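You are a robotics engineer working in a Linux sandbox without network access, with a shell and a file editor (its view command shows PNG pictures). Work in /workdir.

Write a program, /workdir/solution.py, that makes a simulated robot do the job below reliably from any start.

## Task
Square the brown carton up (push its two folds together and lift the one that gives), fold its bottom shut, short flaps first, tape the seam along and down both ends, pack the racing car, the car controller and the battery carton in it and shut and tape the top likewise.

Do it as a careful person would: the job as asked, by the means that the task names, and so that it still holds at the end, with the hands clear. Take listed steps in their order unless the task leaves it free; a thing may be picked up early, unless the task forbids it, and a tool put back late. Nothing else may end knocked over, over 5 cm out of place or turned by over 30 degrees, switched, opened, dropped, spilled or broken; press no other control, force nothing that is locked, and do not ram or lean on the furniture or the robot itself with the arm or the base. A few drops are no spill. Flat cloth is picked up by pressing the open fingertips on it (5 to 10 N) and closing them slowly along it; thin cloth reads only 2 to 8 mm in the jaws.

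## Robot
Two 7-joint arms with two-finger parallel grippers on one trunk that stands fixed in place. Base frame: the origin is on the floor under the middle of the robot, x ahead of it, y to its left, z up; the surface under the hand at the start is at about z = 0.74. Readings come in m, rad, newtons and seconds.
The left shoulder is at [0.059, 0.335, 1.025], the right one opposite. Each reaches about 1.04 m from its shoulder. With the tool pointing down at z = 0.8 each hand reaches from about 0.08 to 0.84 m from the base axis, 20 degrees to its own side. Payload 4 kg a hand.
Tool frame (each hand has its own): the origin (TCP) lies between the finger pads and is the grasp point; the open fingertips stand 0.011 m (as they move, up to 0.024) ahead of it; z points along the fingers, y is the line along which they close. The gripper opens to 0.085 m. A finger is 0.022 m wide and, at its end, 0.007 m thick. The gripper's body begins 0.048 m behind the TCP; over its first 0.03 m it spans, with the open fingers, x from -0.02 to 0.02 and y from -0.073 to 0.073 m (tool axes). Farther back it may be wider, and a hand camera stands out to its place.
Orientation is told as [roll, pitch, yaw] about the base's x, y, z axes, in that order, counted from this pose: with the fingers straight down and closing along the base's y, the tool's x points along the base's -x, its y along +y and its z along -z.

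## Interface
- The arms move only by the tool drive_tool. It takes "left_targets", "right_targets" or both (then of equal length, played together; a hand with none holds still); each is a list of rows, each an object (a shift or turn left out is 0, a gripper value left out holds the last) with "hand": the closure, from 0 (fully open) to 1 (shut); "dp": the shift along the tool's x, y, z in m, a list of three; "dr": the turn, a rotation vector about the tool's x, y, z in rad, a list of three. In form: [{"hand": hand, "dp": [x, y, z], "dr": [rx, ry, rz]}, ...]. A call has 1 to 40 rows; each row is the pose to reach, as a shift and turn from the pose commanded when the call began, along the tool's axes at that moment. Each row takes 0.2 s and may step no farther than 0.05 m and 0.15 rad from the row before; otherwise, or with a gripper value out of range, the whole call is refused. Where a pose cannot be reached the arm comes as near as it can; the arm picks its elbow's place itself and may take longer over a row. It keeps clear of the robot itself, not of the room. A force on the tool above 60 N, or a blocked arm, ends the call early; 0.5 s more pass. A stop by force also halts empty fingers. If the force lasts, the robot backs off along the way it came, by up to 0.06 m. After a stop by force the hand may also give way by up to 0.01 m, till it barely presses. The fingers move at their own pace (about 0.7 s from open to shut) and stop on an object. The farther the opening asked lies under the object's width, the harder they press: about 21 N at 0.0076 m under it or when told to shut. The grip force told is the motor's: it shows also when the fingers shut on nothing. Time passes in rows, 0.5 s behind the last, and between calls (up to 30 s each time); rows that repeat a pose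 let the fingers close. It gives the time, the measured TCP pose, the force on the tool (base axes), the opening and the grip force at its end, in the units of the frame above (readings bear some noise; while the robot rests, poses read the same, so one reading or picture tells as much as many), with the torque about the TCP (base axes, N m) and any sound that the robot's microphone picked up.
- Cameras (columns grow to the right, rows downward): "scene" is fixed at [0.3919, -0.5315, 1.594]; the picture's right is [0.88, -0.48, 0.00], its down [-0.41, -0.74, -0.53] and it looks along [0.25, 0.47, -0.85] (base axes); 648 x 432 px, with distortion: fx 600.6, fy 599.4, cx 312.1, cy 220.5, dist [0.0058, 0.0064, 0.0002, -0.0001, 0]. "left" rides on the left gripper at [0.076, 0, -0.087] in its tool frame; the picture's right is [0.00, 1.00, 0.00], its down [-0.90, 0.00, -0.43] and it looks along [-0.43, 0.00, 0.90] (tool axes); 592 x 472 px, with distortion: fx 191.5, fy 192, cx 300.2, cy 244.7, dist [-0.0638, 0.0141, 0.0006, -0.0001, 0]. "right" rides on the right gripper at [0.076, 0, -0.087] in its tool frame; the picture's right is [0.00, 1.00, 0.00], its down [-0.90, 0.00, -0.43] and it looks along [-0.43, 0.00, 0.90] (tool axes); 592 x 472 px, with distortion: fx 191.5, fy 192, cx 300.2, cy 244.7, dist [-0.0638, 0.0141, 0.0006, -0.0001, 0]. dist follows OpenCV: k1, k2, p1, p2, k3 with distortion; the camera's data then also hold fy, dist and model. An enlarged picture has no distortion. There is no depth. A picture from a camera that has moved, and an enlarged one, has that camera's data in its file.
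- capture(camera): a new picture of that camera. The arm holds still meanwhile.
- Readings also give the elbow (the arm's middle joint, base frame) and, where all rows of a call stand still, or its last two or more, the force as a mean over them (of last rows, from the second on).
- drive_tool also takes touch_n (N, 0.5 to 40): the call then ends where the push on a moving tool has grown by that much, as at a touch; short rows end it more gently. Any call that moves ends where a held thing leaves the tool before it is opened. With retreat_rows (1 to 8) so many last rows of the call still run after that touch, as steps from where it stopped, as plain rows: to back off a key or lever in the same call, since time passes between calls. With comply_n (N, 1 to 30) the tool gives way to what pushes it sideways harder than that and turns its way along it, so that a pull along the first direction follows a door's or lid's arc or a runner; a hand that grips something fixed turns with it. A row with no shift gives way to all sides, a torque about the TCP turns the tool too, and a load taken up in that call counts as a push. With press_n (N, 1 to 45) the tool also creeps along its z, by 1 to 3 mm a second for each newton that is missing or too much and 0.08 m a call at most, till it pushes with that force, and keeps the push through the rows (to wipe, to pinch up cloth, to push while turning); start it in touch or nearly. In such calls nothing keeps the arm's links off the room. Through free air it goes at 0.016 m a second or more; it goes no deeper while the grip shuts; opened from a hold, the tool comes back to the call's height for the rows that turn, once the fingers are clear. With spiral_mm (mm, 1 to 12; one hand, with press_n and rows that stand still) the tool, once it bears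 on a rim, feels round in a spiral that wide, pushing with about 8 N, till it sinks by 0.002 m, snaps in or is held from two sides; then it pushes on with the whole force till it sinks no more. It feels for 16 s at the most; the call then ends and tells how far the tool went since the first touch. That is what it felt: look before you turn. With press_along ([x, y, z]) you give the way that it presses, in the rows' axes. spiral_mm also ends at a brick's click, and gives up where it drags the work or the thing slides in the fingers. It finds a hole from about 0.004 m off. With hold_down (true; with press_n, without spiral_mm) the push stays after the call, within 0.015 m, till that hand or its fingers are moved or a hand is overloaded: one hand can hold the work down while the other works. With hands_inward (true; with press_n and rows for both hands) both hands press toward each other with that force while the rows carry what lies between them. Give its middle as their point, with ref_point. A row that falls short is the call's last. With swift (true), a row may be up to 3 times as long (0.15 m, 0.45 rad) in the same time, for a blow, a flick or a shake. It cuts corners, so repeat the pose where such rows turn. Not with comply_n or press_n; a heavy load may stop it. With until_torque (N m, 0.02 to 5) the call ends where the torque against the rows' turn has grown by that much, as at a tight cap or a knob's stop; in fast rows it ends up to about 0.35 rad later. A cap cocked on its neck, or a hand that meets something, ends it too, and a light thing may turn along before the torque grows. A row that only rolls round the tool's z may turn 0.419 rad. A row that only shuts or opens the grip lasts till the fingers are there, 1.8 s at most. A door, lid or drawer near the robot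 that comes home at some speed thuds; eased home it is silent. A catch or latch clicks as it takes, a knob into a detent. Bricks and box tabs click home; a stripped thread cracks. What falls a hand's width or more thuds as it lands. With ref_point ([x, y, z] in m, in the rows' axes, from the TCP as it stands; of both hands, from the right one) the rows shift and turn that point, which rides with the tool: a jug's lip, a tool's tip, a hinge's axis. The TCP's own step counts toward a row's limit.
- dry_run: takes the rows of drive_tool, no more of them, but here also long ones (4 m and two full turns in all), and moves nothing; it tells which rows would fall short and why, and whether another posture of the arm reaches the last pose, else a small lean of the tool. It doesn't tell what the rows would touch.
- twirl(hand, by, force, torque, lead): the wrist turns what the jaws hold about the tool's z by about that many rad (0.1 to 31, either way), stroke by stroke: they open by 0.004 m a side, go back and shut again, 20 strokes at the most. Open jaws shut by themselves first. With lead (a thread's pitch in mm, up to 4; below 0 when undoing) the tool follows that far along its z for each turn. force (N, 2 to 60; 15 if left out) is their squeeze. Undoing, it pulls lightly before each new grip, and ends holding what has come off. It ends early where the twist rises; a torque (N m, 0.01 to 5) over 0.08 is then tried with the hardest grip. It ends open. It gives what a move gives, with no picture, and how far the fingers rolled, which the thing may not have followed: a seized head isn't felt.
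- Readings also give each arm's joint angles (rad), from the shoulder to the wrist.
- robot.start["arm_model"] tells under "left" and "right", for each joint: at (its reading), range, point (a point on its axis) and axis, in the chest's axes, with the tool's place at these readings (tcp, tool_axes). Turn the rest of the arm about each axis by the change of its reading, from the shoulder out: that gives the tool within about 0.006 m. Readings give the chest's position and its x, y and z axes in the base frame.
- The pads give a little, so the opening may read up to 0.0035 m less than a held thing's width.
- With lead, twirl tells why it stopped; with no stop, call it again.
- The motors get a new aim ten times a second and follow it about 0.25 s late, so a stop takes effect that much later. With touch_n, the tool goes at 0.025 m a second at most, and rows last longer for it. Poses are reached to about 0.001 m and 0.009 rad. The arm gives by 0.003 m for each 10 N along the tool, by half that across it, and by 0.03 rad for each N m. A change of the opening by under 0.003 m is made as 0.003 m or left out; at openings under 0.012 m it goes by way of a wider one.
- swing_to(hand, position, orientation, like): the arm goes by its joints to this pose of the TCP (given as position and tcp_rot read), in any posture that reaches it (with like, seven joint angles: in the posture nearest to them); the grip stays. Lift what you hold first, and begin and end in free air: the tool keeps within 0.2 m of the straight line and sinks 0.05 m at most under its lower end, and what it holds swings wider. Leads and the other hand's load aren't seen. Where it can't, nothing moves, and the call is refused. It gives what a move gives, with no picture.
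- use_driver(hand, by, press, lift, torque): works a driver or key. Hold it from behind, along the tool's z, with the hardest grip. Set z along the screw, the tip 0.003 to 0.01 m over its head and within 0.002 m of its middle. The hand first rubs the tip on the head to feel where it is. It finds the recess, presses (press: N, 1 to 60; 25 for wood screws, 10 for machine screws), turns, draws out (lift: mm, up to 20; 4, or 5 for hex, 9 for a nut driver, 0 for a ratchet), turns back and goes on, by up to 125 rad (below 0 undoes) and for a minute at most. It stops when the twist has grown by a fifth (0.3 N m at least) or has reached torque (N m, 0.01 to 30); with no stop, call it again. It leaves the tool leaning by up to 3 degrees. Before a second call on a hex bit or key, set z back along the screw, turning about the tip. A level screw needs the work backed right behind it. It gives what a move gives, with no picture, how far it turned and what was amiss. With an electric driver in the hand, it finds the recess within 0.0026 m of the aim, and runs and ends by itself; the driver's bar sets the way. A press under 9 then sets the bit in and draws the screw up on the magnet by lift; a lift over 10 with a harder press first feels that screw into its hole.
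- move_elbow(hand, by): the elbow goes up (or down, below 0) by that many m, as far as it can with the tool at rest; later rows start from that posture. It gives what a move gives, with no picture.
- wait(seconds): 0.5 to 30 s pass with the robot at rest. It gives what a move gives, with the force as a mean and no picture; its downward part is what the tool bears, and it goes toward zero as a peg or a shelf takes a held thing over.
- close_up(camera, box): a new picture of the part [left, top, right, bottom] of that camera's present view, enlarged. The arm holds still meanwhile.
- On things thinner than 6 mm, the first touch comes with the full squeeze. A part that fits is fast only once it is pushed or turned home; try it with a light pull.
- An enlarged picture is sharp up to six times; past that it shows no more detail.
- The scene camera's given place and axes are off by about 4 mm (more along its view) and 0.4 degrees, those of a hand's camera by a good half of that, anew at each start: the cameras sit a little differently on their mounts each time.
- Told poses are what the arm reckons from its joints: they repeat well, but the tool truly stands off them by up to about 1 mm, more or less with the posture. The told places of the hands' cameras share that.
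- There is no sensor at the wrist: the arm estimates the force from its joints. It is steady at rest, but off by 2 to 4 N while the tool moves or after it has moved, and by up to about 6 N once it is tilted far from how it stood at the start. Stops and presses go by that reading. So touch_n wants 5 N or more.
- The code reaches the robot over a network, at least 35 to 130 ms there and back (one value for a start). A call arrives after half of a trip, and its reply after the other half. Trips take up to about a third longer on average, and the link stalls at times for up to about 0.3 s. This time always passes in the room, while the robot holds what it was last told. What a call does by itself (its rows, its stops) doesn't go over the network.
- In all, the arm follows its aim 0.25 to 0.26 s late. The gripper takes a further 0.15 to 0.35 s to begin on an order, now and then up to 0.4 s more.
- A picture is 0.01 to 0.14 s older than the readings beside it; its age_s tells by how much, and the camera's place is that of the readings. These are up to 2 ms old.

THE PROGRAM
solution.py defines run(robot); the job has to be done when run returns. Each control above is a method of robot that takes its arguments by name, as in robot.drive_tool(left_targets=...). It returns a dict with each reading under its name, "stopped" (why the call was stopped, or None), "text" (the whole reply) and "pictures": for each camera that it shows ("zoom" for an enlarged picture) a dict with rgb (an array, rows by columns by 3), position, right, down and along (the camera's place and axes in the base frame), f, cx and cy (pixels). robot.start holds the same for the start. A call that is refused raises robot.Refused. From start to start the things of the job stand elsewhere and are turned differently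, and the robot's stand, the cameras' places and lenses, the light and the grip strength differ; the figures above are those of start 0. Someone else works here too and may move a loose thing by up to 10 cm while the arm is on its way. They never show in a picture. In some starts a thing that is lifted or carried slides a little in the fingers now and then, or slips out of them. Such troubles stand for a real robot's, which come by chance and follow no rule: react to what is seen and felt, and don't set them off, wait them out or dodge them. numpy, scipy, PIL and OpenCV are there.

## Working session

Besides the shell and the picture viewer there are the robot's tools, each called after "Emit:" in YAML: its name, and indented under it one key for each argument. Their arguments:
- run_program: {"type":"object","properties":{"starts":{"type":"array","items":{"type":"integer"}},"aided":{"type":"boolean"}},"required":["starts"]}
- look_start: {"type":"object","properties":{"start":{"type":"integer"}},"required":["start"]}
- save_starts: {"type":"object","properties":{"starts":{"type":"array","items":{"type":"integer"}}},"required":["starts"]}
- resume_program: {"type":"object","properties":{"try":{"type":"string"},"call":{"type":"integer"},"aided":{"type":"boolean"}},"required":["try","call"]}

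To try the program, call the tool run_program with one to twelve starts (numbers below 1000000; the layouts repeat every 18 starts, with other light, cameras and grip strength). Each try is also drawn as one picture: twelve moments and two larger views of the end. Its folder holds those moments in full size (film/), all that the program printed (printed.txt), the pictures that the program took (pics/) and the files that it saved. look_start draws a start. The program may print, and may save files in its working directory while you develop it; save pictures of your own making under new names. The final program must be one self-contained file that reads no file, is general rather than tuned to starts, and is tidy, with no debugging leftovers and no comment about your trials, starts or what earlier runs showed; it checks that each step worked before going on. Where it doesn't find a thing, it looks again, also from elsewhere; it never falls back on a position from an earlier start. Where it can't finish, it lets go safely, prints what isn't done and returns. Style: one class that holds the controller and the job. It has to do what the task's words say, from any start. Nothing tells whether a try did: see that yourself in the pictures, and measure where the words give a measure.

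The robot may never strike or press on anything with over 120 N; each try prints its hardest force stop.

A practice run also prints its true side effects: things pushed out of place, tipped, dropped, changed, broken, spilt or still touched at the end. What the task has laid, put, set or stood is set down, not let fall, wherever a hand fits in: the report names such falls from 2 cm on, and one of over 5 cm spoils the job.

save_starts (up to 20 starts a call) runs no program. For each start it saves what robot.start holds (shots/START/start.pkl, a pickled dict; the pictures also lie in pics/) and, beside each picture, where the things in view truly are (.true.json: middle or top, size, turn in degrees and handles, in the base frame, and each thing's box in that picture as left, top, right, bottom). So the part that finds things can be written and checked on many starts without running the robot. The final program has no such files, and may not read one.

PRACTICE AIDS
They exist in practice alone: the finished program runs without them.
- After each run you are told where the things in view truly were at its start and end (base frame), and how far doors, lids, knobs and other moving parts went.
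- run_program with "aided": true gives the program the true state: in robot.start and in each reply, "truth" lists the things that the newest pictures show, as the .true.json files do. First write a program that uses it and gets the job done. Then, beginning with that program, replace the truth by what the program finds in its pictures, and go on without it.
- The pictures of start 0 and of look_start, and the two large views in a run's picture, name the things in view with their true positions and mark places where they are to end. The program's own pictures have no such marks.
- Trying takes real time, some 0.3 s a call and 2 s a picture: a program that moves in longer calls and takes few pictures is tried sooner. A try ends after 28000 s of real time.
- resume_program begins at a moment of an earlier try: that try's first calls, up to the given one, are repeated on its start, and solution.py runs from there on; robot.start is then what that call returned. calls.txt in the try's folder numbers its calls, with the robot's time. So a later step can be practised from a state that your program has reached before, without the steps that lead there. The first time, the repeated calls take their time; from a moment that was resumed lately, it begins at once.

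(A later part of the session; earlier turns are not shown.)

Emit:
run_program:
  starts: [104]

```text
start 104: the program ran to its end; ended at 750 s after 367 calls; force stops 0; side effects: none; picture: runs/092_start104/film.png
truly, at the start (base frame, m): racing car middle [0.476, -0.004, 0.758], turned 29.0 degrees; brown carton inside top [0.485, -0.299, 0.828], turned -137.0 degrees; car controller middle [0.72, 0.024, 0.756], turned -158.0 degrees; battery carton middle [0.691, -0.064, 0.766], turned 147.0 degrees; spoiler middle [0.565, 0.155, 0.771], turned -90.0 degrees; brown carton front bottom flap middle [0.451, -0.263, 0.742], turned to 0.0 degrees (shut 90.0, open 0.0); brown carton back bottom flap middle [0.328, -0.38, 0.752], turned to 0.0 degrees (shut 90.0, open 0.0); brown carton left bottom flap middle [0.479, -0.242, 0.749], turned to 0.0 degrees (shut 90.0, open 0.0); brown carton back wall middle [0.392, -0.448, 0.752], turned to 178.0 degrees (shut 90.0, open 0.0); brown carton left wall middle [0.541, -0.307, 0.749], turned to 2.0 degrees (shut 90.0, open 0.0); lamp bar middle [0.52, 0.228, 0.76], turned -90.0 degrees; brown carton right bottom flap middle [0.305, -0.407, 0.745], turned to -0.0 degrees (shut 90.0, open 0.0); brown carton right wall middle [0.367, -0.473, 0.745], turned to 2.0 degrees (shut 90.0, open 0.0); brown carton left top flap middle [0.603, -0.373, 0.749], turned to 0.0 degrees (shut 90.0, open 0.0); brown carton front top flap middle [0.58, -0.4, 0.742], turned to 0.0 degrees (shut 90.0, open 0.0); brown carton back top flap middle [0.457, -0.516, 0.752], turned to 0.0 degrees (shut 90.0, open 0.0)
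truly, at the end (base frame, m): brown carton middle [0.478, -0.059, 0.792], turned 18.0 degrees; aerial tube middle [0.6, 0.285, 0.818], turned -90.0 degrees; lamp bar middle [0.52, 0.228, 0.76], turned -90.0 degrees; bumper middle [0.52, 0.292, 0.762], turned -90.0 degrees; spoiler middle [0.565, 0.155, 0.771], turned -90.0 degrees; truck body middle [0.693, 0.235, 0.784], turned -90.0 degrees; red tape gun middle [0.571, -0.629, 0.769], turned 25.0 degrees; brown carton back top flap middle [0.517, -0.183, 0.843], turned to 90.3 degrees (shut 90.0, open 0.0); brown carton back wall middle [0.53, -0.224, 0.792], turned to 89.3 degrees (shut 90.0, open 0.0); brown carton left top flap middle [0.429, -0.167, 0.839], turned to 90.0 degrees (shut 90.0, open 0.0); brown carton front top flap middle [0.491, -0.1, 0.843], turned to 90.3 degrees (shut 90.0, open 0.0); post stopper middle [0.71, 0.397, 0.761], turned -90.0 degrees; brown carton left wall middle [0.388, -0.18, 0.792], turned to 90.7 degrees (shut 90.0, open 0.0); truck chassis middle [0.583, 0.54, 0.806], turned -90.0 degrees; brown carton right top flap middle [0.578, -0.116, 0.839], turned to 90.0 degrees (shut 90.0, open 0.0)
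truly, parts that move: brown carton front bottom flap turns from 90 (shut) to 0 (open) degrees: 0 at the start, -1.5 to 90.3 on the way, 90 at the end; brown carton back bottom flap turns from 90 (shut) to 0 (open) degrees: 0 at the start, -1.4 to 90.3 on the way, 90 at the end; brown carton left bottom flap turns from 90 (shut) to 0 (open) degrees: 0 at the start, 0 to 91.5 on the way, 89.7 at the end; brown carton back wall turns from 90 (shut) to 0 (open) degrees: 178 at the start, 45.8 to 178 on the way, 89.3 at the end; brown carton left wall turns from 90 (shut) to 0 (open) degrees: 2 at the start, 2 to 134.2 on the way, 90.7 at the end; brown carton right bottom flap turns from 90 (shut) to 0 (open) degrees: -0 at the start, -0 to 91.4 on the way, 89.7 at the end; brown carton right wall turns from 90 (shut) to 0 (open) degrees: 2 at the start, 2 to 134.2 on the way, 90.7 at the end; brown carton left top flap turns from 90 (shut) to 0 (open) degrees: 0 at the start, 0 to 91.2 on the way, 90 at the end
Trouble: a move ended early: the car controller slipped out of the fingers
Trouble: a move ended early: the car controller slipped out of the fingers
The carton is packed and taped.
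```

```bash
cd /workdir; sed -n 450,900p solution.py
```

```text
        The tints are the logarithms of red over green, of green over blue and of the brightness,
        less those of the table.
        """
        picture = self.mounted(raw, self.mounts[hand])
        logs = np.log(cv2.GaussianBlur(raw["rgb"].astype(np.float32), (0, 0), 0.7) + 6)
        picture["tints"] = np.dstack([logs[..., 0] - logs[..., 1], logs[..., 1] - logs[..., 2], logs.mean(axis=2)])
        rows, columns = np.indices(logs.shape[:2])
        aside, down = np.abs(columns - raw["cx"]) / raw["f"], (rows - raw["cy"]) / raw["f"]
        gap = 4 * self.opening(hand)
        picture["clear"] = down < np.where(aside < gap - 0.03, 0.5, 0.085 + 0.3 * gap + 0.65 * (aside - gap - 0.12).clip(0))
        if hand not in self.table_tints:
            tints, seen = self.plan(picture, (0.55, -0.05, 0), TABLE, (0.25, 0.6), 0.01)
            tints = tints[seen & (tints[..., 1] > 0.15)]
            redness = tints[:, 0] - tints[:, 1]
            self.table_tints[hand] = np.median(tints[redness <= np.percentile(redness, 60)], axis=0)
        picture["tints"] -= self.table_tints[hand]
        return picture

    @staticmethod
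    def mounted(picture, mount):
        """A picture with its camera's place put right by a shift and a turn in the camera's axes."""
        turn = np.column_stack([picture["right"], picture["down"], picture["along"]])
        return dict(picture, eye=picture["position"] + turn @ mount[:3],
                    turn=turn @ Rotation.from_rotvec(mount[3:]).as_matrix())

    def calibrate(self, hand, pictures):
        """Learn how a camera sits on its mount from two pictures from one point, half a turn apart."""
        eye, half, step = pictures[0]["eye"], (0.24, 0.44), 0.002
        plans = [self.plan(picture, (*eye[:2], 0), TABLE, half, step) for picture in pictures]
        details = [tints[..., 2] - cv2.GaussianBlur(tints[..., 2], (0, 0), 5) for tints, _ in plans]
        first, second = ((128 + 127 * np.tanh(4 * detail)).astype(np.uint8) for detail in details)
        both = cv2.erode((plans[0][1] & plans[1][1]).astype(np.uint8), np.ones((25, 25)))
        spots = cv2.goodFeaturesToTrack(first, 200, 0.01, 10, mask=both, blockSize=7)
        if spots is None:
            return False
        moved, tracked, _ = cv2.calcOpticalFlowPyrLK(first, second, spots, None, maxLevel=2)
        corner = np.array([eye[0] - half[0], eye[1] - half[1], TABLE])
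        pixels = [self.project(picture, corner + step * cells[tracked == 1] @ [Y, X])
                  for picture, cells in zip(pictures, (spots, moved))]

        def misfit(mount):
            one, other = (self.mounted(picture, mount) for picture in pictures)
            offsets = self.project(other, self.cast(one, pixels[0], TABLE)) - pixels[1]
            return np.r_[2 * offsets.ravel(), mount / usual]

        usual = np.repeat([0.0025, 0.005], 3)
        result = least_squares(misfit, np.zeros(6), x_scale=usual, loss="soft_l1", bounds=(-4 * usual, 4 * usual))
        result = least_squares(misfit, result.x, x_scale=usual, loss="cauchy", bounds=(-4 * usual, 4 * usual))
        agreeing = np.sum(np.linalg.norm(result.fun[:-6].reshape(-1, 2), axis=1) < 1.5)
        if agreeing >= 20:
            self.mounts[hand] = result.x
        return agreeing >= 20

    @staticmethod
    def project(picture, points):
        local = (points - picture["eye"]) @ picture["turn"]
        flat = local[..., :2] / np.maximum(local[..., 2:], 0.001)
        radius = (flat ** 2).sum(axis=-1, keepdims=True)
        bent = flat * (1 + picture["dist"][0] * radius + picture["dist"][1] * radius ** 2)
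        return bent * [picture["f"], picture["fy"]] + [picture["cx"], picture["cy"]]

    @staticmethod
    def cast(picture, pixels, height):
        """The points at a height that pixels show."""
        lens = np.array([[picture["f"], 0, picture["cx"]], [0, picture["fy"], picture["cy"]], [0, 0, 1]])
        flat = cv2.undistortPoints(pixels.reshape(-1, 1, 2).astype(float), lens, np.array(picture["dist"]))[:, 0]
        rays = np.column_stack([flat, np.ones(len(flat))]) @ picture["turn"].T
        return picture["eye"] + rays * (picture["eye"][2] - height) / np.maximum(-rays[:, 2:], 0.01)

    def sample(self, picture, points):
        """The tints on a grid of points, and whether they are in view."""
        pixels = self.project(picture, points).clip(-9, 9999).astype(np.float32)
        return (cv2.remap(picture["tints"], pixels, None, cv2.INTER_LINEAR, borderMode=cv2.BORDER_REPLICATE),
                cv2.remap(picture["clear"].astype(np.uint8), pixels, None, cv2.INTER_NEAREST) > 0)

    def plan(self, picture, place, height, half, step):
        """Samples of a level plane round a place, with rows along its s and columns along its l."""
        middle, s, l = self.frame(place, height)
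        along, across = (step * np.arange(-round(size / step), round(size / step) + 1) for size in half)
        return self.sample(picture, middle + along[:, None, None] * s + across[:, None] * l)

    # ------------------------------------------------------------------ finding things by their outline

    def blobs(self, picture, name, height, least, most):
        """Convex outlines, as pixels and as points at a height, of a thing's colour with an area within limits.

        The glossy battery carton is also tried together with the glare next to it.
        """
        masks, outlines = [self.coloured(picture["tints"], name)], []
        right, left = SIDES["left" if name in GOODS else "right"]
        if name == "battery carton":
            grey = cv2.cvtColor(picture["rgb"], cv2.COLOR_RGB2GRAY)
            masks.append(masks[0] | (grey > 1.35 * cv2.medianBlur(grey, 75)))
        for mask in masks:
            mask = cv2.morphologyEx((mask & picture["clear"]).astype(np.uint8), cv2.MORPH_CLOSE, np.ones((3, 3)))
            outlines += cv2.findContours(mask, cv2.RETR_EXTERNAL, cv2.CHAIN_APPROX_NONE)[0]
        for hull in (cv2.convexHull(outline)[:, 0] for outline in outlines if len(outline) > 20):
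            outline = np.vstack([np.linspace(corner, after, round(math.dist(corner, after)), endpoint=False)
                                 for corner, after in zip(hull, np.roll(hull, -1, axis=0))])
            points = self.cast(picture, outline, height)[:, :2].astype(np.float32)
            middle = points.mean(axis=0)
            if least < cv2.contourArea(points) < most and 0.15 < middle[0] < 1.0 and right < middle[1] < left:
                yield outline, points

    def overhang(self, picture, outline, body):
        """How far, in pixels, the points of an outline lie outside the silhouette of a convex body."""
        points = self.project(picture, body)
        hull = points[cv2.convexHull(points.astype(np.float32), returnPoints=False).ravel()]
        sides = np.roll(hull, -1, axis=0) - hull
        normals = sides[:, ::-1] * [1, -1] / np.linalg.norm(sides, axis=1)[:, None]
        return (outline @ normals.T - (hull * normals).sum(axis=1)).max(axis=1)

    def fit(self, picture, parts, place):
        """The place on the table where bodies best fill their outlines, and the mean misfit."""
        def misfit(values):
            origin, turn = np.array([values[0], values[1], TABLE]), spin(Z, values[2])
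            return np.concatenate([self.overhang(picture, outline, origin + body @ turn.T) for outline, body in parts])

        result = least_squares(misfit, place, x_scale=[0.001, 0.001, 1], loss="soft_l1", max_nfev=30)
        distance = np.linalg.norm(picture["eye"] - [*result.x[:2], TABLE])
        return tuple(result.x), np.abs(result.fun).mean() * distance / picture["f"]

    @staticmethod
    def coloured(tints, name):
        """Where a picture's tints are those of a thing."""
        red, yellow, bright = np.moveaxis(tints, -1, 0)
        if name == "racing car":
            return (red < -0.35) & (bright > -1.7)
        if name == "car controller":
            return (red + yellow < -0.28) & (red > -0.3) & (bright > -0.5)
        if name == "battery carton":
            return ((yellow > 0.25) | ((red - yellow > 0.35) & (red > 0.1))) & (bright > -1.0)
        return (red - yellow > 0.52) & (red > 0.2)

    def see_good(self, picture, name):
        """The place of one of the goods with its length, width and height as it lies, or None."""
        red, yellow, _ = np.moveaxis(picture["tints"], 2, 0)
        length, width, height = GOODS[name]["size"]
        boxy, found = name == "battery carton", []
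        ways = [((length, width, height), 0), ((length, height, width), 0.0008)] + [((height, width, length), 0.0008)] * boxy
        for outline, points in self.blobs(picture, name, TABLE + height / 2, 0.6 * length * width, 5 * length * width):
            inside = cv2.fillPoly(np.zeros(red.shape, np.uint8), [outline.astype(np.int32)], 1)
            round_it = (cv2.dilate(inside, np.ones((9, 9))) > cv2.dilate(inside, np.ones((5, 5)))) & picture["clear"]
            on_table = np.sum(np.abs(yellow[round_it]) < 0.22) > 0.55 * round_it.sum()
            striped = np.mean(red[inside > 0] > 0.2) > 0.04 and np.mean(yellow[inside > 0] > 0.25) > 0.12
            if on_table and (striped or not boxy):
                middle, sides, angle = cv2.minAreaRect(points)
                for (size, doubt), turn in product(ways, (0, 90) if boxy else [90 * (sides[1] > sides[0])]):
                    place, misfit = self.fit(picture, [(outline, good_body(size, boxy))], (*middle, angle + turn))
                    found.append((misfit + doubt, (*place[:2], wrap(place[2], 180), size)))
        misfit, place = min(found, default=(1, None))
        return place if misfit < GOODS[name]["fit"] + self.leeway else None

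    def see_gun(self, picture):
        """The place of the tape gun and what it lies on (side plate, hub or edge), or None."""
        found = []
        blobs = self.blobs(picture, "gun", TABLE + 0.05, 0.001, 0.008)
        for (hub, hub_points), (handle, handle_points) in permutations(blobs, 2):
            line = hub_points.mean(axis=0) - handle_points.mean(axis=0)
            if 0.07 < np.linalg.norm(line) < 0.17:
                angle = bearing(line) - 12
                guess = hub_points.mean(axis=0) - (spin(Z, angle) @ GUN_HUB)[:2]
                parts = [(hub, HUB_BODY + GUN_HEIGHT * Z), (handle, HANDLE_BODY + GUN_HEIGHT * Z)]
                found.append(self.fit(picture, parts, (*guess, angle))[::-1])
        misfit, place = min(found, default=(1, None))
        return (*place, "plate") if misfit < 0.0045 else self.see_toppled_gun(picture)

    def see_toppled_gun(self, picture):
        """The same from its handle alone: a red bar with the tape roll or the pale plate at one end."""
        found = []
        for _, points in self.blobs(picture, "gun", TABLE + GUN_HEIGHT, 0.0015, 0.007):
            middle, sides, angle = cv2.minAreaRect(points)
            for turn in (0, 180) if 0.085 < max(sides) < 0.17 and max(sides) > 2.2 * min(sides) else ():
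                turn += angle + 90 * (sides[1] > sides[0])
                origin = np.r_[middle, 0] - spin(Z, turn) @ (HANDLE_END + max(sides) / 2 * X)
                roll = origin + spin(Z, turn) @ [GUN_HUB[0], HANDLE_END[1], 0]
                tints, seen = self.plan(picture, (*roll[:2], turn), TABLE + 0.06, (0.05, 0.085), 0.003)
                red, yellow, _ = np.moveaxis(tints * seen[..., None], 2, 0)
                share = np.mean(red > 0.15) + np.mean(red + yellow < -0.3) / 2
                rim = ((red > 0.2) & (yellow > 0.3)).mean(axis=0)
                band = np.convolve(rim, np.ones(15) / 15, "same")
                on_edge = band.max() > 0.5
                origin += on_edge * 0.003 * (band.argmax() - len(band) // 2) * heading(turn + 90)
                found.append((share, (*origin[:2], turn, "edge" if on_edge else "hub")))
        share, place = max(found, default=(0, None))
        return place if share > 0.2 else None

    def lies_at(self, picture, name, place):
        """Whether what shows of the gun or of one of the goods lies within its outline at a place."""
        if name in GOODS:
            body = good_body(place[3], True)
        else:
            body = (HUB_BODY if place[3] == "plate" else HANDLE_BODY) + GUN_HEIGHT * Z
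        body = [place[0], place[1], TABLE] + body @ spin(Z, place[2]).T
        scale = np.linalg.norm(picture["eye"] - body.mean(axis=0)) / picture["f"]
        misses = [np.percentile(self.overhang(picture, outline, body), 95) * scale
                  for outline, _ in self.blobs(picture, name, body[:, 2].mean(), 0.0012, 0.03)]
        return min(misses, default=1) < 0.006

    def see_gun_in_hand(self, picture):
        """How far the handle has slid lengthwise and crosswise between the pads and has turned, or None."""
        mask = cv2.morphologyEx(self.coloured(picture["tints"], "gun").astype(np.uint8), cv2.MORPH_OPEN, np.ones((5, 5)))
        outlines = cv2.findContours(mask, cv2.RETR_EXTERNAL, cv2.CHAIN_APPROX_NONE)[0]
        hub = max(outlines, key=cv2.contourArea, default=None)
        if hub is None or cv2.contourArea(hub) < 4000:
            return None
        hull, (position, tool) = cv2.convexHull(hub), self.pose("right")
        outline = np.array([pixel for pixel in hub[:, 0].tolist()
                            if cv2.pointPolygonTest(hull, pixel, True) < 1.2 and pixel[1] > 1], float)

        def misfit(slip):
            origin, turn = gun_in_hand(slip)
            return self.overhang(picture, outline, position + (origin + slip[3] * Y + HUB_BODY @ turn.T) @ tool.T)

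        result = least_squares(misfit, np.zeros(4), x_scale=[0.001, 0.001, 1, 0.001], loss="soft_l1", max_nfev=60)
        return result.x[:3] if np.median(np.abs(result.fun)) < 2 else None

    def see_tape(self, picture, seam, end):
        """Whether tape covers one half of a seam and runs on down the wall at that end.

        Glare may hide it on a stretch of the top.
        """
        top, s, l = seam
        run = np.r_[np.arange(-END, -0.006, 0.002), np.arange(0.012, 0.04, 0.001)][:, None, None]
        across = np.array([-0.046, -0.038, -0.014, -0.007, 0.007, 0.014, 0.038, 0.046])[:, None]
        tints, _ = self.sample(picture, top + end * (END + run.clip(None, 0)) * s - run.clip(0) * Z + across * l)
        tape = np.median(tints[:, 2:6], axis=1)
        darker = (tape - np.median(tints[:, [0, 1, 6, 7]], axis=1)) @ (X + Y)
        glossy = tape[:, 2] - tints[:, [1, 6], 2].max(axis=1)
        shows = [np.median(part) > 0.15 for part in np.array_split(np.maximum(darker, glossy), 9)]
        return sum(shows[:6]) >= 2 and all(shows[6:])

    def see_packed(self, picture, place):
        """The names of the goods that show on the floor of the open carton."""
        tints, _ = self.plan(picture, place, TABLE + 0.035, (LONG / 2 - 0.008, SHORT / 2 - 0.008), 0.002)
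        tints = tints - np.median(tints, axis=(0, 1))
        masks = {name: self.coloured(tints, name) for name in GOODS}
        masks["battery carton"] &= tints[..., 2] > 0.1      # the shaded walls have its tint too
        return [name for name in GOODS if masks[name].sum() * 0.002 ** 2 > 0.25 * np.prod(GOODS[name]["size"][:2])]

    # ------------------------------------------------------------------ finding the carton by its top edges

    def edges(self, picture, place, height, half, step):
        """The strength of edges across s and across l on a level plane, and where it is in view."""
        tints, seen = self.plan(picture, place, height, half, step)
        tints = np.dstack([7 * tints[..., 0] - 3 * tints[..., 1], tints[..., 2]])
        seen = cv2.erode(seen.astype(np.uint8), np.ones((5, 5))) > 0
        sharp, long = max(0.6, 0.0012 / step), 0.008 / step
        slopes = [np.gradient(cv2.GaussianBlur(tints, (0, 0), sigmaX=x, sigmaY=y), axis=axis)
                  for axis, (x, y) in enumerate([(long, sharp), (sharp, long)])]
        return [np.linalg.norm(slope, axis=2) * seen * 0.003 / step for slope in slopes], seen

    def search_top(self, picture, guess, height, size, spread):
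        """The place near a guess where the four edges of a level rectangle show best.

        The wider the spread of headings, the farther from the guess it is sought.
        """
        step, span, best = 0.003, round(np.interp(spread, [6, 16, 50], [5, 45, 70])), (0, guess)
        a, b = (round(side / 2 / step) for side in size)
        for angle in guess[2] + np.arange(-spread, spread + 1, 2):
            place = (*guess[:2], angle)
            strengths, seen = self.edges(picture, place, height, ((a + span) * step, (b + span) * step), step)
            ends, sides = (cv2.blur(np.where(seen, cv2.dilate(np.minimum(strength / 0.14, 1), np.ones((2, 2))), 0.4), box)
                           for strength, box in zip(strengths, [(2 * b, 1), (1, 2 * a)]))
            n = 2 * span + 1
            scores = np.array([ends[:n, b:b + n], ends[-n:, b:b + n], sides[a:a + n, :n], sides[a:a + n, -n:]])
            score = scores.mean(axis=0) + 0.5 * scores.min(axis=0)
            i, j = np.unravel_index(score.argmax(), score.shape)
            middle, s, l = self.frame(place, 0)
            best = max(best, (score[i, j], (*(middle + step * ((i - span) * s + (j - span) * l))[:2], angle)))
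        return best[1]

    def refine_top(self, picture, place, height, size):
        """A rectangle's place fitted to its edges, and whether they bear it out."""
        step, half = 0.001, np.round(np.array(size) * 500).astype(int)
        for window in (9, 6):
            strengths, _ = self.edges(picture, place, height, (half + 15) * step, step)
            rows, offsets, sides = [], [], []
            for axis, sign in product((0, 1), (-1, 1)):
                strength = np.moveaxis(strengths[axis], axis, 0)
                line = half[axis] + 15 + sign * half[axis]
                for at in np.linspace(-0.85, 0.85, 12) * half[1 - axis]:
                    profile = strength[line - window:line + window + 1, half[1 - axis] + 15 + round(at)]
                    if profile.max() > 0.09:
                        weights = np.maximum(profile - 0.5 * profile.max(), 0)
                        offsets.append(weights @ np.arange(-window, window + 1) / weights.sum())
                        rows.append([1 - axis, axis, math.radians(at) * (2 * axis - 1), sign * half[axis] / 100])
                        sides.append(2 * axis + (sign > 0))
            if len(rows) < 12:
                return place, False
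            rows = np.array(rows)
            fit = least_squares(lambda x: np.r_[rows @ x - offsets, 0.3 * x[3]], np.zeros(4), loss="cauchy")
            middle, s, l = self.frame(place, 0)
            place = (*(middle + step * (fit.x[0] * s + fit.x[1] * l))[:2], place[2] + fit.x[2])
        support = np.sort(np.bincount(sides, np.abs(fit.fun[:-1]) < 3.5, 4))
        return place, support[1] >= 6 and support.sum() >= 30 and abs(fit.x[3]) < 4

    def see_carton(self, picture, shape, guess, spread):
        """The carton's likeliest place in a shape, and whether it is sure.

        The heading of the flat one leads from its long wall to its short one; the slits show which is which.
        """
        height, size = SHAPES[shape]
        place, sure = self.refine_top(picture, self.search_top(picture, guess, height, size, spread), height, size)
        if shape != "flat":
            return place, sure
        bright = self.plan(picture, place, height, (0.05, 0.125), 0.001)[0][..., 2]
        profile = np.hstack([bright[:, :60], bright[:, -60:]]).mean(axis=1)
        behind, ahead = (np.median(part) - part.min() for part in (profile[:31], profile[-31:]))
        return (*place[:2], wrap(place[2] + 180 * (behind > ahead))), sure and abs(ahead - behind) > 0.08

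    # ------------------------------------------------------------------ looking for things

    def survey(self):
        """Look down on the table with both hands, turn them round and look again."""
        self.retire(*HANDS)
        for shift in (0, -0.06):
            views = {hand: [] for hand in HANDS}
            for camera in (-X, X):
                self.reach(*[self.view(hand, np.array([0.53 + shift, y, TABLE]), 0.41, camera)
                             for hand, y in zip(HANDS, (0.10, -0.34))], jaws={"left": 0, "right": 0})
                for hand in HANDS:
                    views[hand].append(self.picture(hand))
            if all([self.calibrate(hand, views[hand]) for hand in HANDS]):
                break
        for name in GOODS:
            self.places[name] = self.see_good(views["left"][1], name) or self.see_good(views["left"][0], name)
        self.places["tape gun"] = self.see_gun(views["right"][0]) or self.see_gun(views["right"][1])
        self.retire("right")

    def find(self, name):
        """The place of the gun or of one of the goods: sought where it was, beside that, then all over."""
        hand, see = ("left", partial(self.see_good, name=name)) if name in GOODS else ("right", self.see_gun)
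        close, other = (0.33, "right") if name in GOODS else (0.37, "left")

        def look(spot, distance):
            pose = self.view(hand, np.array([*spot[:2], TABLE + 0.03]), distance, X)
            if math.dist(pose[0][:2], self.goal[other][0][:2]) < HAND_ROOM:
                return None
            self.reach(**{hand: pose}, jaws={hand: 0})
            return see(self.picture(hand))

        last = self.places.get(name)
        spots = [np.add(last[:2], shift) for shift in ((-0.02, 0), (-0.08, 0.08), (0.06, -0.08))] if last else []
        for count, spot in enumerate(spots + LOOKOUTS[hand]):
            place = look(spot, close if count < len(spots) else 0.4)
            if place:
                if math.dist(place[:2], spot) > 0.06:
                    place = look((place[0] - 0.02, place[1]), close) or place
                self.places[name] = place
                return place
        self.leeway = 0.002
        raise RuntimeError(f"the {name} is not to be seen")

    def look_for_carton(self, shape, guess, spread=16, held=False):
        """The carton's place if it has a given shape, else None.

        A hand that holds it hides one end, and an edge on the table could pass for the other.
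        So a held carton is first sought only close to where it was.
        """
        height, aimed = SHAPES[shape][0], guess
        for count, spread in enumerate((6, 6, 6, 16, 16) if held else (spread, spread, 90, 90, 90)):
            middle, s, l = self.frame(aimed, height)
            side = math.copysign(1, l @ heading(60)) * (-1 if count in (2, 4) else 1)
            eye = middle + (0.05 * held + 0.04 * (count > 2)) * s
            self.reach(right=self.view("right", eye, min(0.41, 1.24 - height), side * l), jaws={"right": 0})
            place, sure = self.see_carton(self.picture("right"), shape, aimed, spread)
            if sure and (count > 1 or self.near(place, aimed, 0.05, 20)):
                self.places["carton"] = place
                return place
            aimed = place if sure or (shape == "flat" and count < 2) else guess
        return None

    def find_carton(self, shape, **options):
        place = self.look_for_carton(shape, self.places["carton"], **options)
        if place is None:
            raise RuntimeError(f"the carton is not to be seen {shape}")
        return place

    def goods_inside(self, carton):
        """The goods that show in the open carton, from above or, against glare, from its right."""
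        middle, _, l = self.frame(carton, SHAPES["open"][0])
        seen = []
        for aside in (0, 0.15):
            self.reach(right=self.view("right", middle - aside * l, 0.31, l))
            seen += self.see_packed(self.picture("right"), carton)
        return seen

    def is_taped(self, seam):
        """Look at both ends of a seam, from a second point where the first shows no tape."""
        top, s, l = seam
        for hand, end in zip(HANDS, (-1, 1)):
            for out, up in ((0.21, 0.15), (0.23, 0.2)):
                poses = {other: self.aside(other) for other in HANDS}
                poses[hand] = self.view(hand, top + end * out * s - 0.02 * l, up, -l)
                self.reach(**poses, jaws={hand: 0})
                if self.see_tape(self.picture(hand), seam, end):
                    break
            else:
                return False
        return True

    def take(self, hand, name, choose):
        """Close a hand on a thing, after a last look that it still lies where it was found.

        choose(place) gives the hand's pose, the width to be gripped and the pose to end in.
        """
        margin, self.misses = 0.016 if self.misses else 0.03, self.misses + 1
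        place, confirmed = self.find(name), False
        for _ in range(5):
            pose, width, end = choose(place)
            above = self.raised(hand, pose, 0.2 if name in GOODS else 0.25)
            self.reach(**{hand: above}, jaws={hand: min(width + margin, JAWS)})
            self.go(**{hand: shifted(pose, 0.065 * Z)})
            if self.lies_at(self.picture(hand), name, place) or confirmed:
                break
            self.go(**{hand: above})
            seen = self.find(name)
            place, confirmed = seen, self.near(seen, place, 0.007, 7)
        else:
            raise RuntimeError(f"the {name} does not stay in its place")
        self.lower(**{hand: pose})
        self.grip(hand, 0)
        if abs(self.opening(hand) - width) > 0.007:
            raise RuntimeError(f"the fingers have not closed on the {name}")
        self.loads[hand], self.trail, self.misses = (name, self.opening(hand)), [pose], 0
        return place, pose, end

    # ------------------------------------------------------------------ setting the carton up

    @staticmethod
    def frame(place, height):
        """The middle of a carton at a place (x, y, heading), and its s and l axes."""
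        return np.array([place[0], place[1], height]), heading(place[2]), heading(place[2] + 90)

    @staticmethod
    def near(place, other, distance, angle, period=180.0):
        return math.dist(place[:2], other[:2]) < distance and abs(wrap(place[2] - other[2], period)) < angle

    def slide_flat(self, place):
        """Press two fingertips on the flat carton and slide it toward the place where it is opened."""
        turn = float(np.clip(wrap(FLAT_PLACE[2] - place[2]), -105, 105))
        start, end = np.array([*place[:2], TABLE + 2 * BOARD]), np.array([*FLAT_PLACE[:2], TABLE + 2 * BOARD])

        def touch(hand, share, height):
            side = 1 if hand == "left" else -1
            point = start + min(1, 2 * share) * (end - start) + height * Z
            point = point + side * 0.112 * heading(90 + turn * (np.clip(1.5 * share - 0.5, 0, 1) - 0.5))
            return fingertip(point, tools[hand], -Z)

        tools = {"left": axes(-Z, Y), "right": axes(-Z, X)}
```

```bash
cd /workdir; sed -n 900,1240p solution.py
```

```text
        tools = {"left": axes(-Z, Y), "right": axes(-Z, X)}
        for hand in HANDS:
            spot = touch(hand, 0, 0)[0] - tip_length(0) * Z
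            tools[hand] = self.within_reach(hand, lambda tool: fingertip(spot + 0.05 * Z, tool, -Z),
                                            tools[hand][:, 0], 12 * (hand == "left"))[1]
        self.reach(*[touch(hand, 0, 0.05) for hand in HANDS], jaws={"left": 0, "right": 0})
        self.go(*[touch(hand, 0, -0.004) for hand in HANDS], step=0.012)
        self.go(*[[touch(hand, share, -0.004) for share in np.linspace(0, 1, 25)] for hand in HANDS], step=0.02)
        self.go(*[touch(hand, 1, 0.03) for hand in HANDS], step=0.012)
        self.go(*[touch(hand, 1, 0.15) for hand in HANDS])

    def square_up(self, place):
        """Push the two folds together, lift the one that gives, and bend the sleeve past square."""
        middle, s, l = self.frame(place, TABLE)
        crease = middle - (LONG - SHORT) / 2 * s + BOARD * Z

        def backstop(angle, squeeze, rise=0.0):
            lean = np.interp(angle, [20, 70], [0, 30])
            height = 0.001 + 0.022 * sin(lean)
            along = (LONG + SHORT) / 2 - squeeze + BOARD * sin(angle) - (height - 0.001) * cos(angle) / sin(angle)
            tool = leaning(s, lean, s)
            return middle + along * s + (height + rise) * Z + tool @ [FINGER[0], 0, -tip_length(0.06)], tool

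        def lifter(angle, squeeze, press=-0.005, rise=0.0):
            lean = np.interp(angle, [30, 60, 90, 150], [12, 15, 15, 8])
            tool = leaning(-s, lean, -l)
            fold = crease + SHORT * (sin(angle) * Z - cos(angle) * s)
            edge = fold - BOARD * (sin(angle) * s + cos(angle) * Z)
            drop = edge[2] - max(fold[2] + BOARD - JAWS * sin(lean) - press, TABLE + 0.003)
            point = edge - drop * Z + (drop * min(sin(lean) / cos(lean), cos(angle) / sin(angle)) + squeeze) * s
            return point + JAWS / 2 * (cos(lean) * s + sin(lean) * Z) - tip_length(JAWS) * tool[:, 2] + rise * Z, tool

        self.reach(backstop(2, -0.014, 0.08), lifter(2, -0.014, 0, 0.08), jaws={"left": 0.06, "right": JAWS})
        self.go(backstop(2, -0.014, 0.025), lifter(2, -0.014, 0, 0.025))
        self.lower(backstop(2, -0.014), lifter(2, -0.014, 0), 0.01)
        self.go(backstop(2, 0.027), lifter(2, 0.027), step=0.008)
        self.squeeze(s, 20)
        angles = np.arange(4.5, 92, 2.5)
        squeezes = np.interp(angles, [7, 20, 40, 70, 90], [0.027, 0.008, 0.003, 0.001, 0])
        self.go(list(map(backstop, angles, squeezes)), list(map(lifter, angles, squeezes)))
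        self.go(right=lifter(90, 0, 0.004))
        self.go(left=[shifted(self.goal["left"], 0.04 * s + 0.02 * Z), shifted(self.goal["left"], 0.12 * s + 0.2 * Z)],
                jaws={"left": JAWS})
        self.go(right=[lifter(angle, 0, 0.003) for angle in np.arange(92.5, 133, 2.5)])
        self.wait(9)    # the creases take their set
        self.go(right=shifted(self.goal["right"], 0.096 * Z - 0.024 * s), step=0.005)
        self.go(right=shifted(self.goal["right"], 0.06 * Z - 0.1 * s))

    def stand_up(self, place):
        """Squeeze the lying sleeve between its short walls and stand it on its top flaps."""
        middle, s, l = self.frame(place, TABLE + (SHORT + BOARD) / 2)
        there = np.array([WORK_PLACE[0], WORK_PLACE[1], ON_FLAPS]) - middle

        def hands(gap, shift, angle=0):
            poses = []
            for side in (1, -1):
                tool = axes(-side * cos(18) * s - sin(18) * l, -l)
                point, _ = fingertip(0.028 * Z + side * (LONG / 2 + BOARD + gap) * s, tool, -side * s, 0.06)
                poses.append((middle + shift + spin(s, angle) @ point, spin(s, angle) @ tool))
            return poses

        self.reach(*hands(0.06, 0.16 * Z), jaws={"left": 0.06, "right": 0.06})
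        self.lower(*hands(0.035, 0 * Z))
        self.go(*hands(-0.012, 0 * Z), step=0.007)
        self.squeeze(s, 9)
        self.carry(hands(-0.012, 0.09 * Z), step=0.02)
        self.carry(*[hands(-0.012, 0.09 * Z + share * (there - 0.048 * Z), 90 * share) for share in np.linspace(0, 1, 19)])
        self.carry(hands(-0.012, there + 0.001 * Z, 90), step=0.008)
        self.go(*hands(0.03, there, 90), step=0.007)
        self.go(*hands(0.09, there + 0.17 * Z, 90))

    def drag_by_flap(self, place, height):
        """Pinch the upright long flap on the left and take the open carton to the work place."""
        turn = wrap(WORK_PLACE[2] - place[2] + 20, 180) - 20
        start = np.array([place[0], place[1], WORK_PLACE[2] - turn])

        def pinch(share, rise=0.0):
            middle, s, l = self.frame(start + share * (WORK_PLACE - start), height)
            return middle + (SHORT + BOARD) / 2 * l + (DEEP / 2 + FLAP - 0.012 + rise) * Z, axes(-Z, s)

        self.reach(pinch(0, 0.06), self.aside("right"), jaws={"left": 0.05})
        self.lower(pinch(0))
        self.grip("left", 0)
        self.go([pinch(share) for share in np.linspace(0, 1, 2 + int(abs(turn) / 4))], step=0.015)
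        self.grip("left", 0.04)
        self.lift("left", 0.06)

    def turn_over(self, place, height, turned):
        """Squeeze the carton between its long walls and turn its taped bottom down by what is left of half a turn."""
        def hands(gap, height, angle, at):
            middle, _, l = self.frame(at, height)
            poses = []
            for side in (1, -1):
                camera = spin(l, -angle) @ -Z
                slant = 24 * cos(angle)
                tool = axes(-side * cos(slant) * l + sin(slant) * camera, camera)
                point = middle + side * (SHORT / 2 + BOARD / 2 + gap) * l
                rolled = FINGER[0] * (abs(sin(slant)) * side * l + (cos(slant) - 1) * np.sign(slant) * camera)
                poses.append((point + rolled - tip_length(0.06) * tool[:, 2], tool))
            return poses

        place, high = np.array(place), TABLE + 0.205
        self.raise_elbow("left")    # or the wrist comes straight in line with the forearm
        self.reach(*hands(0.08, height + 0.12, turned, place), jaws={"left": 0.06, "right": 0.06})
        self.lower(*hands(0.03, height, turned, place))
        self.go(*hands(-0.012, height, turned, place), step=0.007)
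        self.squeeze(heading(place[2] + 90), 9)
        self.carry(hands(-0.012, high, turned, place), step=0.02)
        self.carry(*map(partial(hands, -0.012, high), np.linspace(turned, 180, 31), np.linspace(place, WORK_PLACE, 31)))
        self.squeeze(heading(WORK_PLACE[2] + 90), 5)
        self.carry(hands(-0.012, ON_BOTTOM + 0.02, 180, WORK_PLACE), step=0.025)
        self.carry(hands(-0.012, ON_BOTTOM - 0.001, 180, WORK_PLACE), step=0.006)
        self.go(*hands(0.03, ON_BOTTOM, 180, WORK_PLACE), step=0.007)
        self.go(*hands(0.10, ON_BOTTOM + 0.2, 180, WORK_PLACE))
        self.places["carton"] = WORK_PLACE

    # ------------------------------------------------------------------ folding

    @staticmethod
    def on_flap(hinge, inward, radius, angle, tool, clear=0.0, opening=0.0):
        """The pose of a fingertip on the outside of a flap that is folded in by an angle.

        Open fingers straddle the flap, and the outer one pushes it.
        """
        push = cos(angle) * inward - sin(angle) * Z
        point = hinge + radius * (sin(angle) * inward + cos(angle) * Z) - (BOARD / 2 + clear) * push
        return fingertip(point, tool, push, opening, -np.sign(inward @ tool[:, 1]) if opening else 0)

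    def presses(self, hand):
        if self.force(hand)[2] < 6:
            raise RuntimeError(f"the {hand} hand does not bear on the flaps")

    def hold_flaps(self, place, height):
        """Press the long flaps down with the left hand, a finger on each."""
        middle, s, _ = self.frame(place, height + (DEEP + BOARD) / 2)
        pose = fingertip(middle - 0.06 * s - 0.013 * Z, leaning(-s, 20, -s), -Z, 0.05)
        if np.linalg.norm(self.goal["left"][0] - pose[0]) > 0.035:
            self.lift("left", max(pose[0][2] + 0.1 - self.goal["left"][0][2], 0))
            self.reach(shifted(pose, 0.1 * Z), jaws={"left": 0.07})
            self.go(shifted(pose, 0.02 * Z), step=0.01)
        self.lift("left", pose[0][2] - self.goal["left"][0][2], step=0.004)
        self.presses("left")

    def fold_flaps(self, place, height):
        """Fold the short flaps, then the long ones. The left hand ends holding them down.

        The open left hand holds both short flaps level till the first long flap lies on them.
        A fingertip that bears on that flap's edge and slides on toward its crease presses
        the carton down instead of away.
        """
        middle, s, l = self.frame(place, height)
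        short_level, long_level = middle + (DEEP / 2 - BOARD) * Z, middle + DEEP / 2 * Z

        def far(angle, clear=0.0):
            tool = leaning(l, np.interp(angle, [0, 60], [11, 6]), -l)
            return self.on_flap(short_level + LONG / 2 * s + 0.024 * l, -s, 0.071, angle, tool, clear, JAWS)

        def near(angle, clear=0.0):
            angle = np.interp(angle, [-4, 25, 55, 75], [-4, 25, 73, 93])
            radius = np.interp(angle, [30, 90], [0.069, 0.042])
            tool = leaning(-s, np.interp(angle, [0, 90], [20, 28]), heading(place[2] - 130))
            return self.on_flap(short_level - LONG / 2 * s + 0.005 * l, s, radius, angle, tool, clear)

        def right(angle, clear=0.0):
            radius = np.interp(angle, [-4, 12, 32, 55, 90], [0.094, 0.0885, 0.081, 0.044, 0.040])
            hinge = long_level - (SHORT / 2 - 0.004) * l + 0.05 * s
            return self.on_flap(hinge, l, radius, angle, leaning(-l, 45, -l), clear)

        def left(angle, clear=0.0):
            radius = np.interp(angle, [0, 60], [0.076, 0.0565])
            hinge = long_level + SHORT / 2 * l - 0.06 * s
            return self.on_flap(hinge, -l, radius, angle, leaning(-s, 20, -s), clear, 0.05)

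        angles = np.linspace(-4, 90, 21)
        self.reach(shifted(far(0, 0.025), 0.04 * Z), shifted(near(0, 0.025), 0.06 * Z), jaws={"left": JAWS, "right": 0})
        self.lower(far(0, 0.02), near(0, 0.02))
        self.go([far(angle) for angle in angles], [near(angle) for angle in angles])
        self.go(far(90, -0.003))
        self.go(right=[shifted(self.goal["right"], 0.04 * Z - 0.015 * s), shifted(self.goal["right"], 0.13 * Z - 0.03 * s)])
        self.go(right=[shifted(right(0, 0.05), 0.05 * Z - 0.08 * s), right(-4, 0.025)])
        self.go(right=[right(angle) for angle in angles] + [right(90, -0.005), right(90, -0.009)])
        self.lift("left", 0.13)
        self.presses("right")
        self.reach(shifted(left(0, 0.028), 0.04 * Z), jaws={"left": 0.05})
        self.go(left(0, 0.025), step=0.025)
        self.go([left(angle) for angle in angles])
        self.hold_flaps(place, height)
        self.go(right=[shifted(self.goal["right"], 0.02 * Z), shifted(self.goal["right"], 0.1 * Z - 0.08 * l)])

    # ------------------------------------------------------------------ taping

    def holding_gun(self, point, gun_axes, part):
        """The right hand's pose that puts a part of the gun at a point."""
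        origin, turn = gun_in_hand(self.gun_slip)
        tool = gun_axes @ turn.T
        return point - tool @ (origin + turn @ part), tool

    def gun_roll(self, place):
        """Poses that slide the gun from a place to its stand and tip it up on the way.

        Its head rests on the table meanwhile, since the pads can't hold it out level.
        """
        heel = np.array([place[0], place[1], TABLE - GUN_HEEL[2]]) + spin(Z, place[2]) @ GUN_HEEL
        stand = np.array([GUN_STAND[0], GUN_STAND[1], TABLE])
        poses = []
        for share in np.linspace(0, 1, 21):
            turn = spin(Z, place[2] + share * wrap(GUN_STAND[2] - place[2]))
            tipped = spin(X, np.interp(share, [0, 0.3, 1], [0, 8, 60]))
            poses.append(self.holding_gun(heel + share * (stand - heel), turn @ tipped, GUN_HEEL))
        return poses

    def carry_gun(self):
        """Lift the gun, however it lies, over the carton to open table.

        One that stands on edge is taken by its roll, and is tipped there toward its side plate.
        """
        def over(place, side, turn):
            point = [*place[:2], TABLE] + spin(Z, place[2]) @ GUN_HOLDS[side][0]
            return self.within_reach("right", lambda tool: (point, tool), heading(place[2] + turn))

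        def choose(place):
            side = place[3]
            turn = 180 * (side != "plate")
            turn += 180 * (self.route("right", self.raised("right", over(place, side, turn), 0.25))[0] > 0.3)
            to = GUN_TIPPING if side == "edge" else GUN_REFUGE
            return over(place, side, turn), GUN_HOLDS[side][1], over(to, side, turn)

        place, pose, end = self.take("right", "tape gun", choose)
        rise = 0.17 if max(place[1], pose[0][1]) < -0.42 else 0.35
        self.go(right=[self.raised("right", pose, share * rise) for share in (0.25, 0.5, 0.75, 1)], step=0.025)
        self.reach(right=shifted(end, rise * Z))
        self.go(right=shifted(end, 0.17 * Z))
        if place[3] == "edge":
            end = end[0] - 0.005 * Z, spin(heading(GUN_TIPPING[2]), 55) @ end[1]
        self.go(right=end, step=0.015)
        self.leave_gun(GUN_REFUGE)

    def turn_gun_over(self):
        """Raise an upside-down gun by its handle's end till it hangs, turn it round and lay it down."""
        def holding(place, pitch, lean, camera, rise=0.0):
            middle, s, l = self.frame(place, TABLE + rise)
            head = middle + (GUN_HEEL[0] + ROLLER_RADIUS) * s + HANDLE_END[1] * l
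            point = head + spin(l, pitch) @ (0.027 * Z + (HANDLE_END[0] + 0.03 - GUN_HEEL[0] - ROLLER_RADIUS) * s)
            return point, leaning(-s, lean, camera * s)

        place, _, _ = self.take("right", "tape gun", lambda place: (holding(place, 0, 65, 1), HANDLE_WIDTH, None))
        self.go(right=[holding(place, pitch, 65 - pitch, 1) for pitch in range(5, 66, 5)])
        self.go(right=holding(GUN_REFUGE, 65, 0, 1, 0.04), step=0.02)
        self.reach(right=holding(GUN_REFUGE, 65, 0, -1, 0.04))
        self.go(right=holding(GUN_REFUGE, 65, 48, -1, 0.04))
        self.go(right=[holding(GUN_REFUGE, pitch, 48, -1) for pitch in range(65, -1, -5)], step=0.015)
        self.leave_gun(GUN_REFUGE)

    def recover_gun(self):
        """Bring a gun that has been dropped to open table, the right way up."""
        for _ in range(5):
            place = self.find("tape gun")
            if place[3] == "plate" and self.near(place, GUN_REFUGE, 0.1, 65, 360):
                return
            if place[3] == "hub" and self.near(place, GUN_REFUGE, 0.05, 15, 360):
                self.turn_gun_over()
            else:
                self.carry_gun()
        raise RuntimeError("the tape gun does not come to lie the right way up")

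    def leave_gun(self, place):
        del self.loads["right"]
        self.places["tape gun"] = place
        self.grip("right", self.opening("right") + 0.033)
        back = shifted(self.goal["right"], -0.07 * self.goal["right"][1][:, 2])
        self.go(right=[back, shifted(back, 0.09 * Z)], step=0.025)

    def take_gun(self):
        self.gun_slip = np.zeros(3)
        place, _, _ = self.take("right", "tape gun", lambda place: (self.gun_roll(place)[0], HANDLE_WIDTH, None))
        self.gun_home = self.gun_home or place
        self.gun_seat = self.see_gun_in_hand(self.picture("right"))
        if self.gun_seat is None:
            del self.loads["right"]
            raise RuntimeError("the tape gun does not show in the hand")
        self.go(right=[shifted(pose, 0.0005 * Z) for pose in self.gun_roll(place)])
        self.lift("right", 0.05, step=0.02)

    def gun_sits_well(self):
        """Learn how the gun sits between the pads now, and tell whether it can be used so."""
        seat = self.see_gun_in_hand(self.picture("right"))
        if seat is not None:
            self.gun_slip = seat - self.gun_seat
        return seat is not None and np.all(np.abs(self.gun_slip) < (0.014, 0.008, 12))

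    def check_gun(self):
        if not self.gun_sits_well():
            raise RuntimeError("the tape gun has slid too far in the fingers")

    def return_gun(self):
        """Lay the gun back where it was first taken from."""
        self.reach(right=shifted(self.gun_roll(self.gun_home)[-1], 0.05 * Z))
        self.gun_sits_well()
        path = self.gun_roll(self.gun_home)[::-1]
        self.go(right=path[0], step=0.012)
        self.go(right=path)
        self.leave_gun(self.gun_home)

    def take_gun_away(self):
        """Break off the taping: raise the gun as far as the arm allows, swing it aside and lay it back."""
        position, tool = self.goal["right"]
        above = np.array([*position[:2], max(position[2], ON_FLAPS + 0.26)])
        self.move(right=(above, tool))
        self.move(right=(np.minimum(above, [0.6, -0.35, above[2]]), tool))
        if "right" in self.loads:
            self.return_gun()

    def gun_at(self, seam, along, rise, angle, across=0.0):
        """The pose with the roller's axis at a point of a seam and the handle at an angle above level."""
        top, s, l = seam
        head, back = cos(angle) * s - sin(angle) * Z, sin(angle) * s + cos(angle) * Z
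        gun_axes = np.column_stack([head, back, np.cross(head, back)])
        return self.holding_gun(top + along * s + rise * Z + across * l, gun_axes, GUN_ROLLER)

    def tape_far_wall(self, seam):
        """Tack the tape low on the far wall and roll it up and over the edge.

        It takes only under a firm push, so the hand goes on by as much as the pads yield.
        """
        gun, wall = partial(self.gun_at, seam), END + ROLLER_RADIUS
        self.reach(right=gun(wall - 0.02, 0.03, 60, -0.15))
        self.check_gun()
        self.go(right=[gun(wall + 0.012, 0.02, 70), gun(wall + 0.012, -0.048, 80), gun(wall + 0.008, -0.048, 90)])
        self.check_gun()
        idle = self.moment("right")
        for depth in (0.011, 0.014, 0.017, 0.020):
            self.go(right=gun(wall - depth, -0.048, 90), step=0.006)
            if (idle - self.moment("right")) @ seam[2] > 0.85:
                break
        self.go(right=gun(wall - depth - 0.002, -0.002, 90), step=0.005)
        self.go(right=[gun(END + (ROLLER_RADIUS - press) * cos(angle), (ROLLER_RADIUS - press) * sin(angle), 90)
                       for angle, press in ((0, 0.011), (20, 0.007), (40, 0.003), (60, 0.002), (90, 0.003))])

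    def tape_top(self, seam):
        """Roll the tape along the seam. The left hand changes to behind the gun on the way."""
        gun, (top, s, l) = partial(self.gun_at, seam), seam
```

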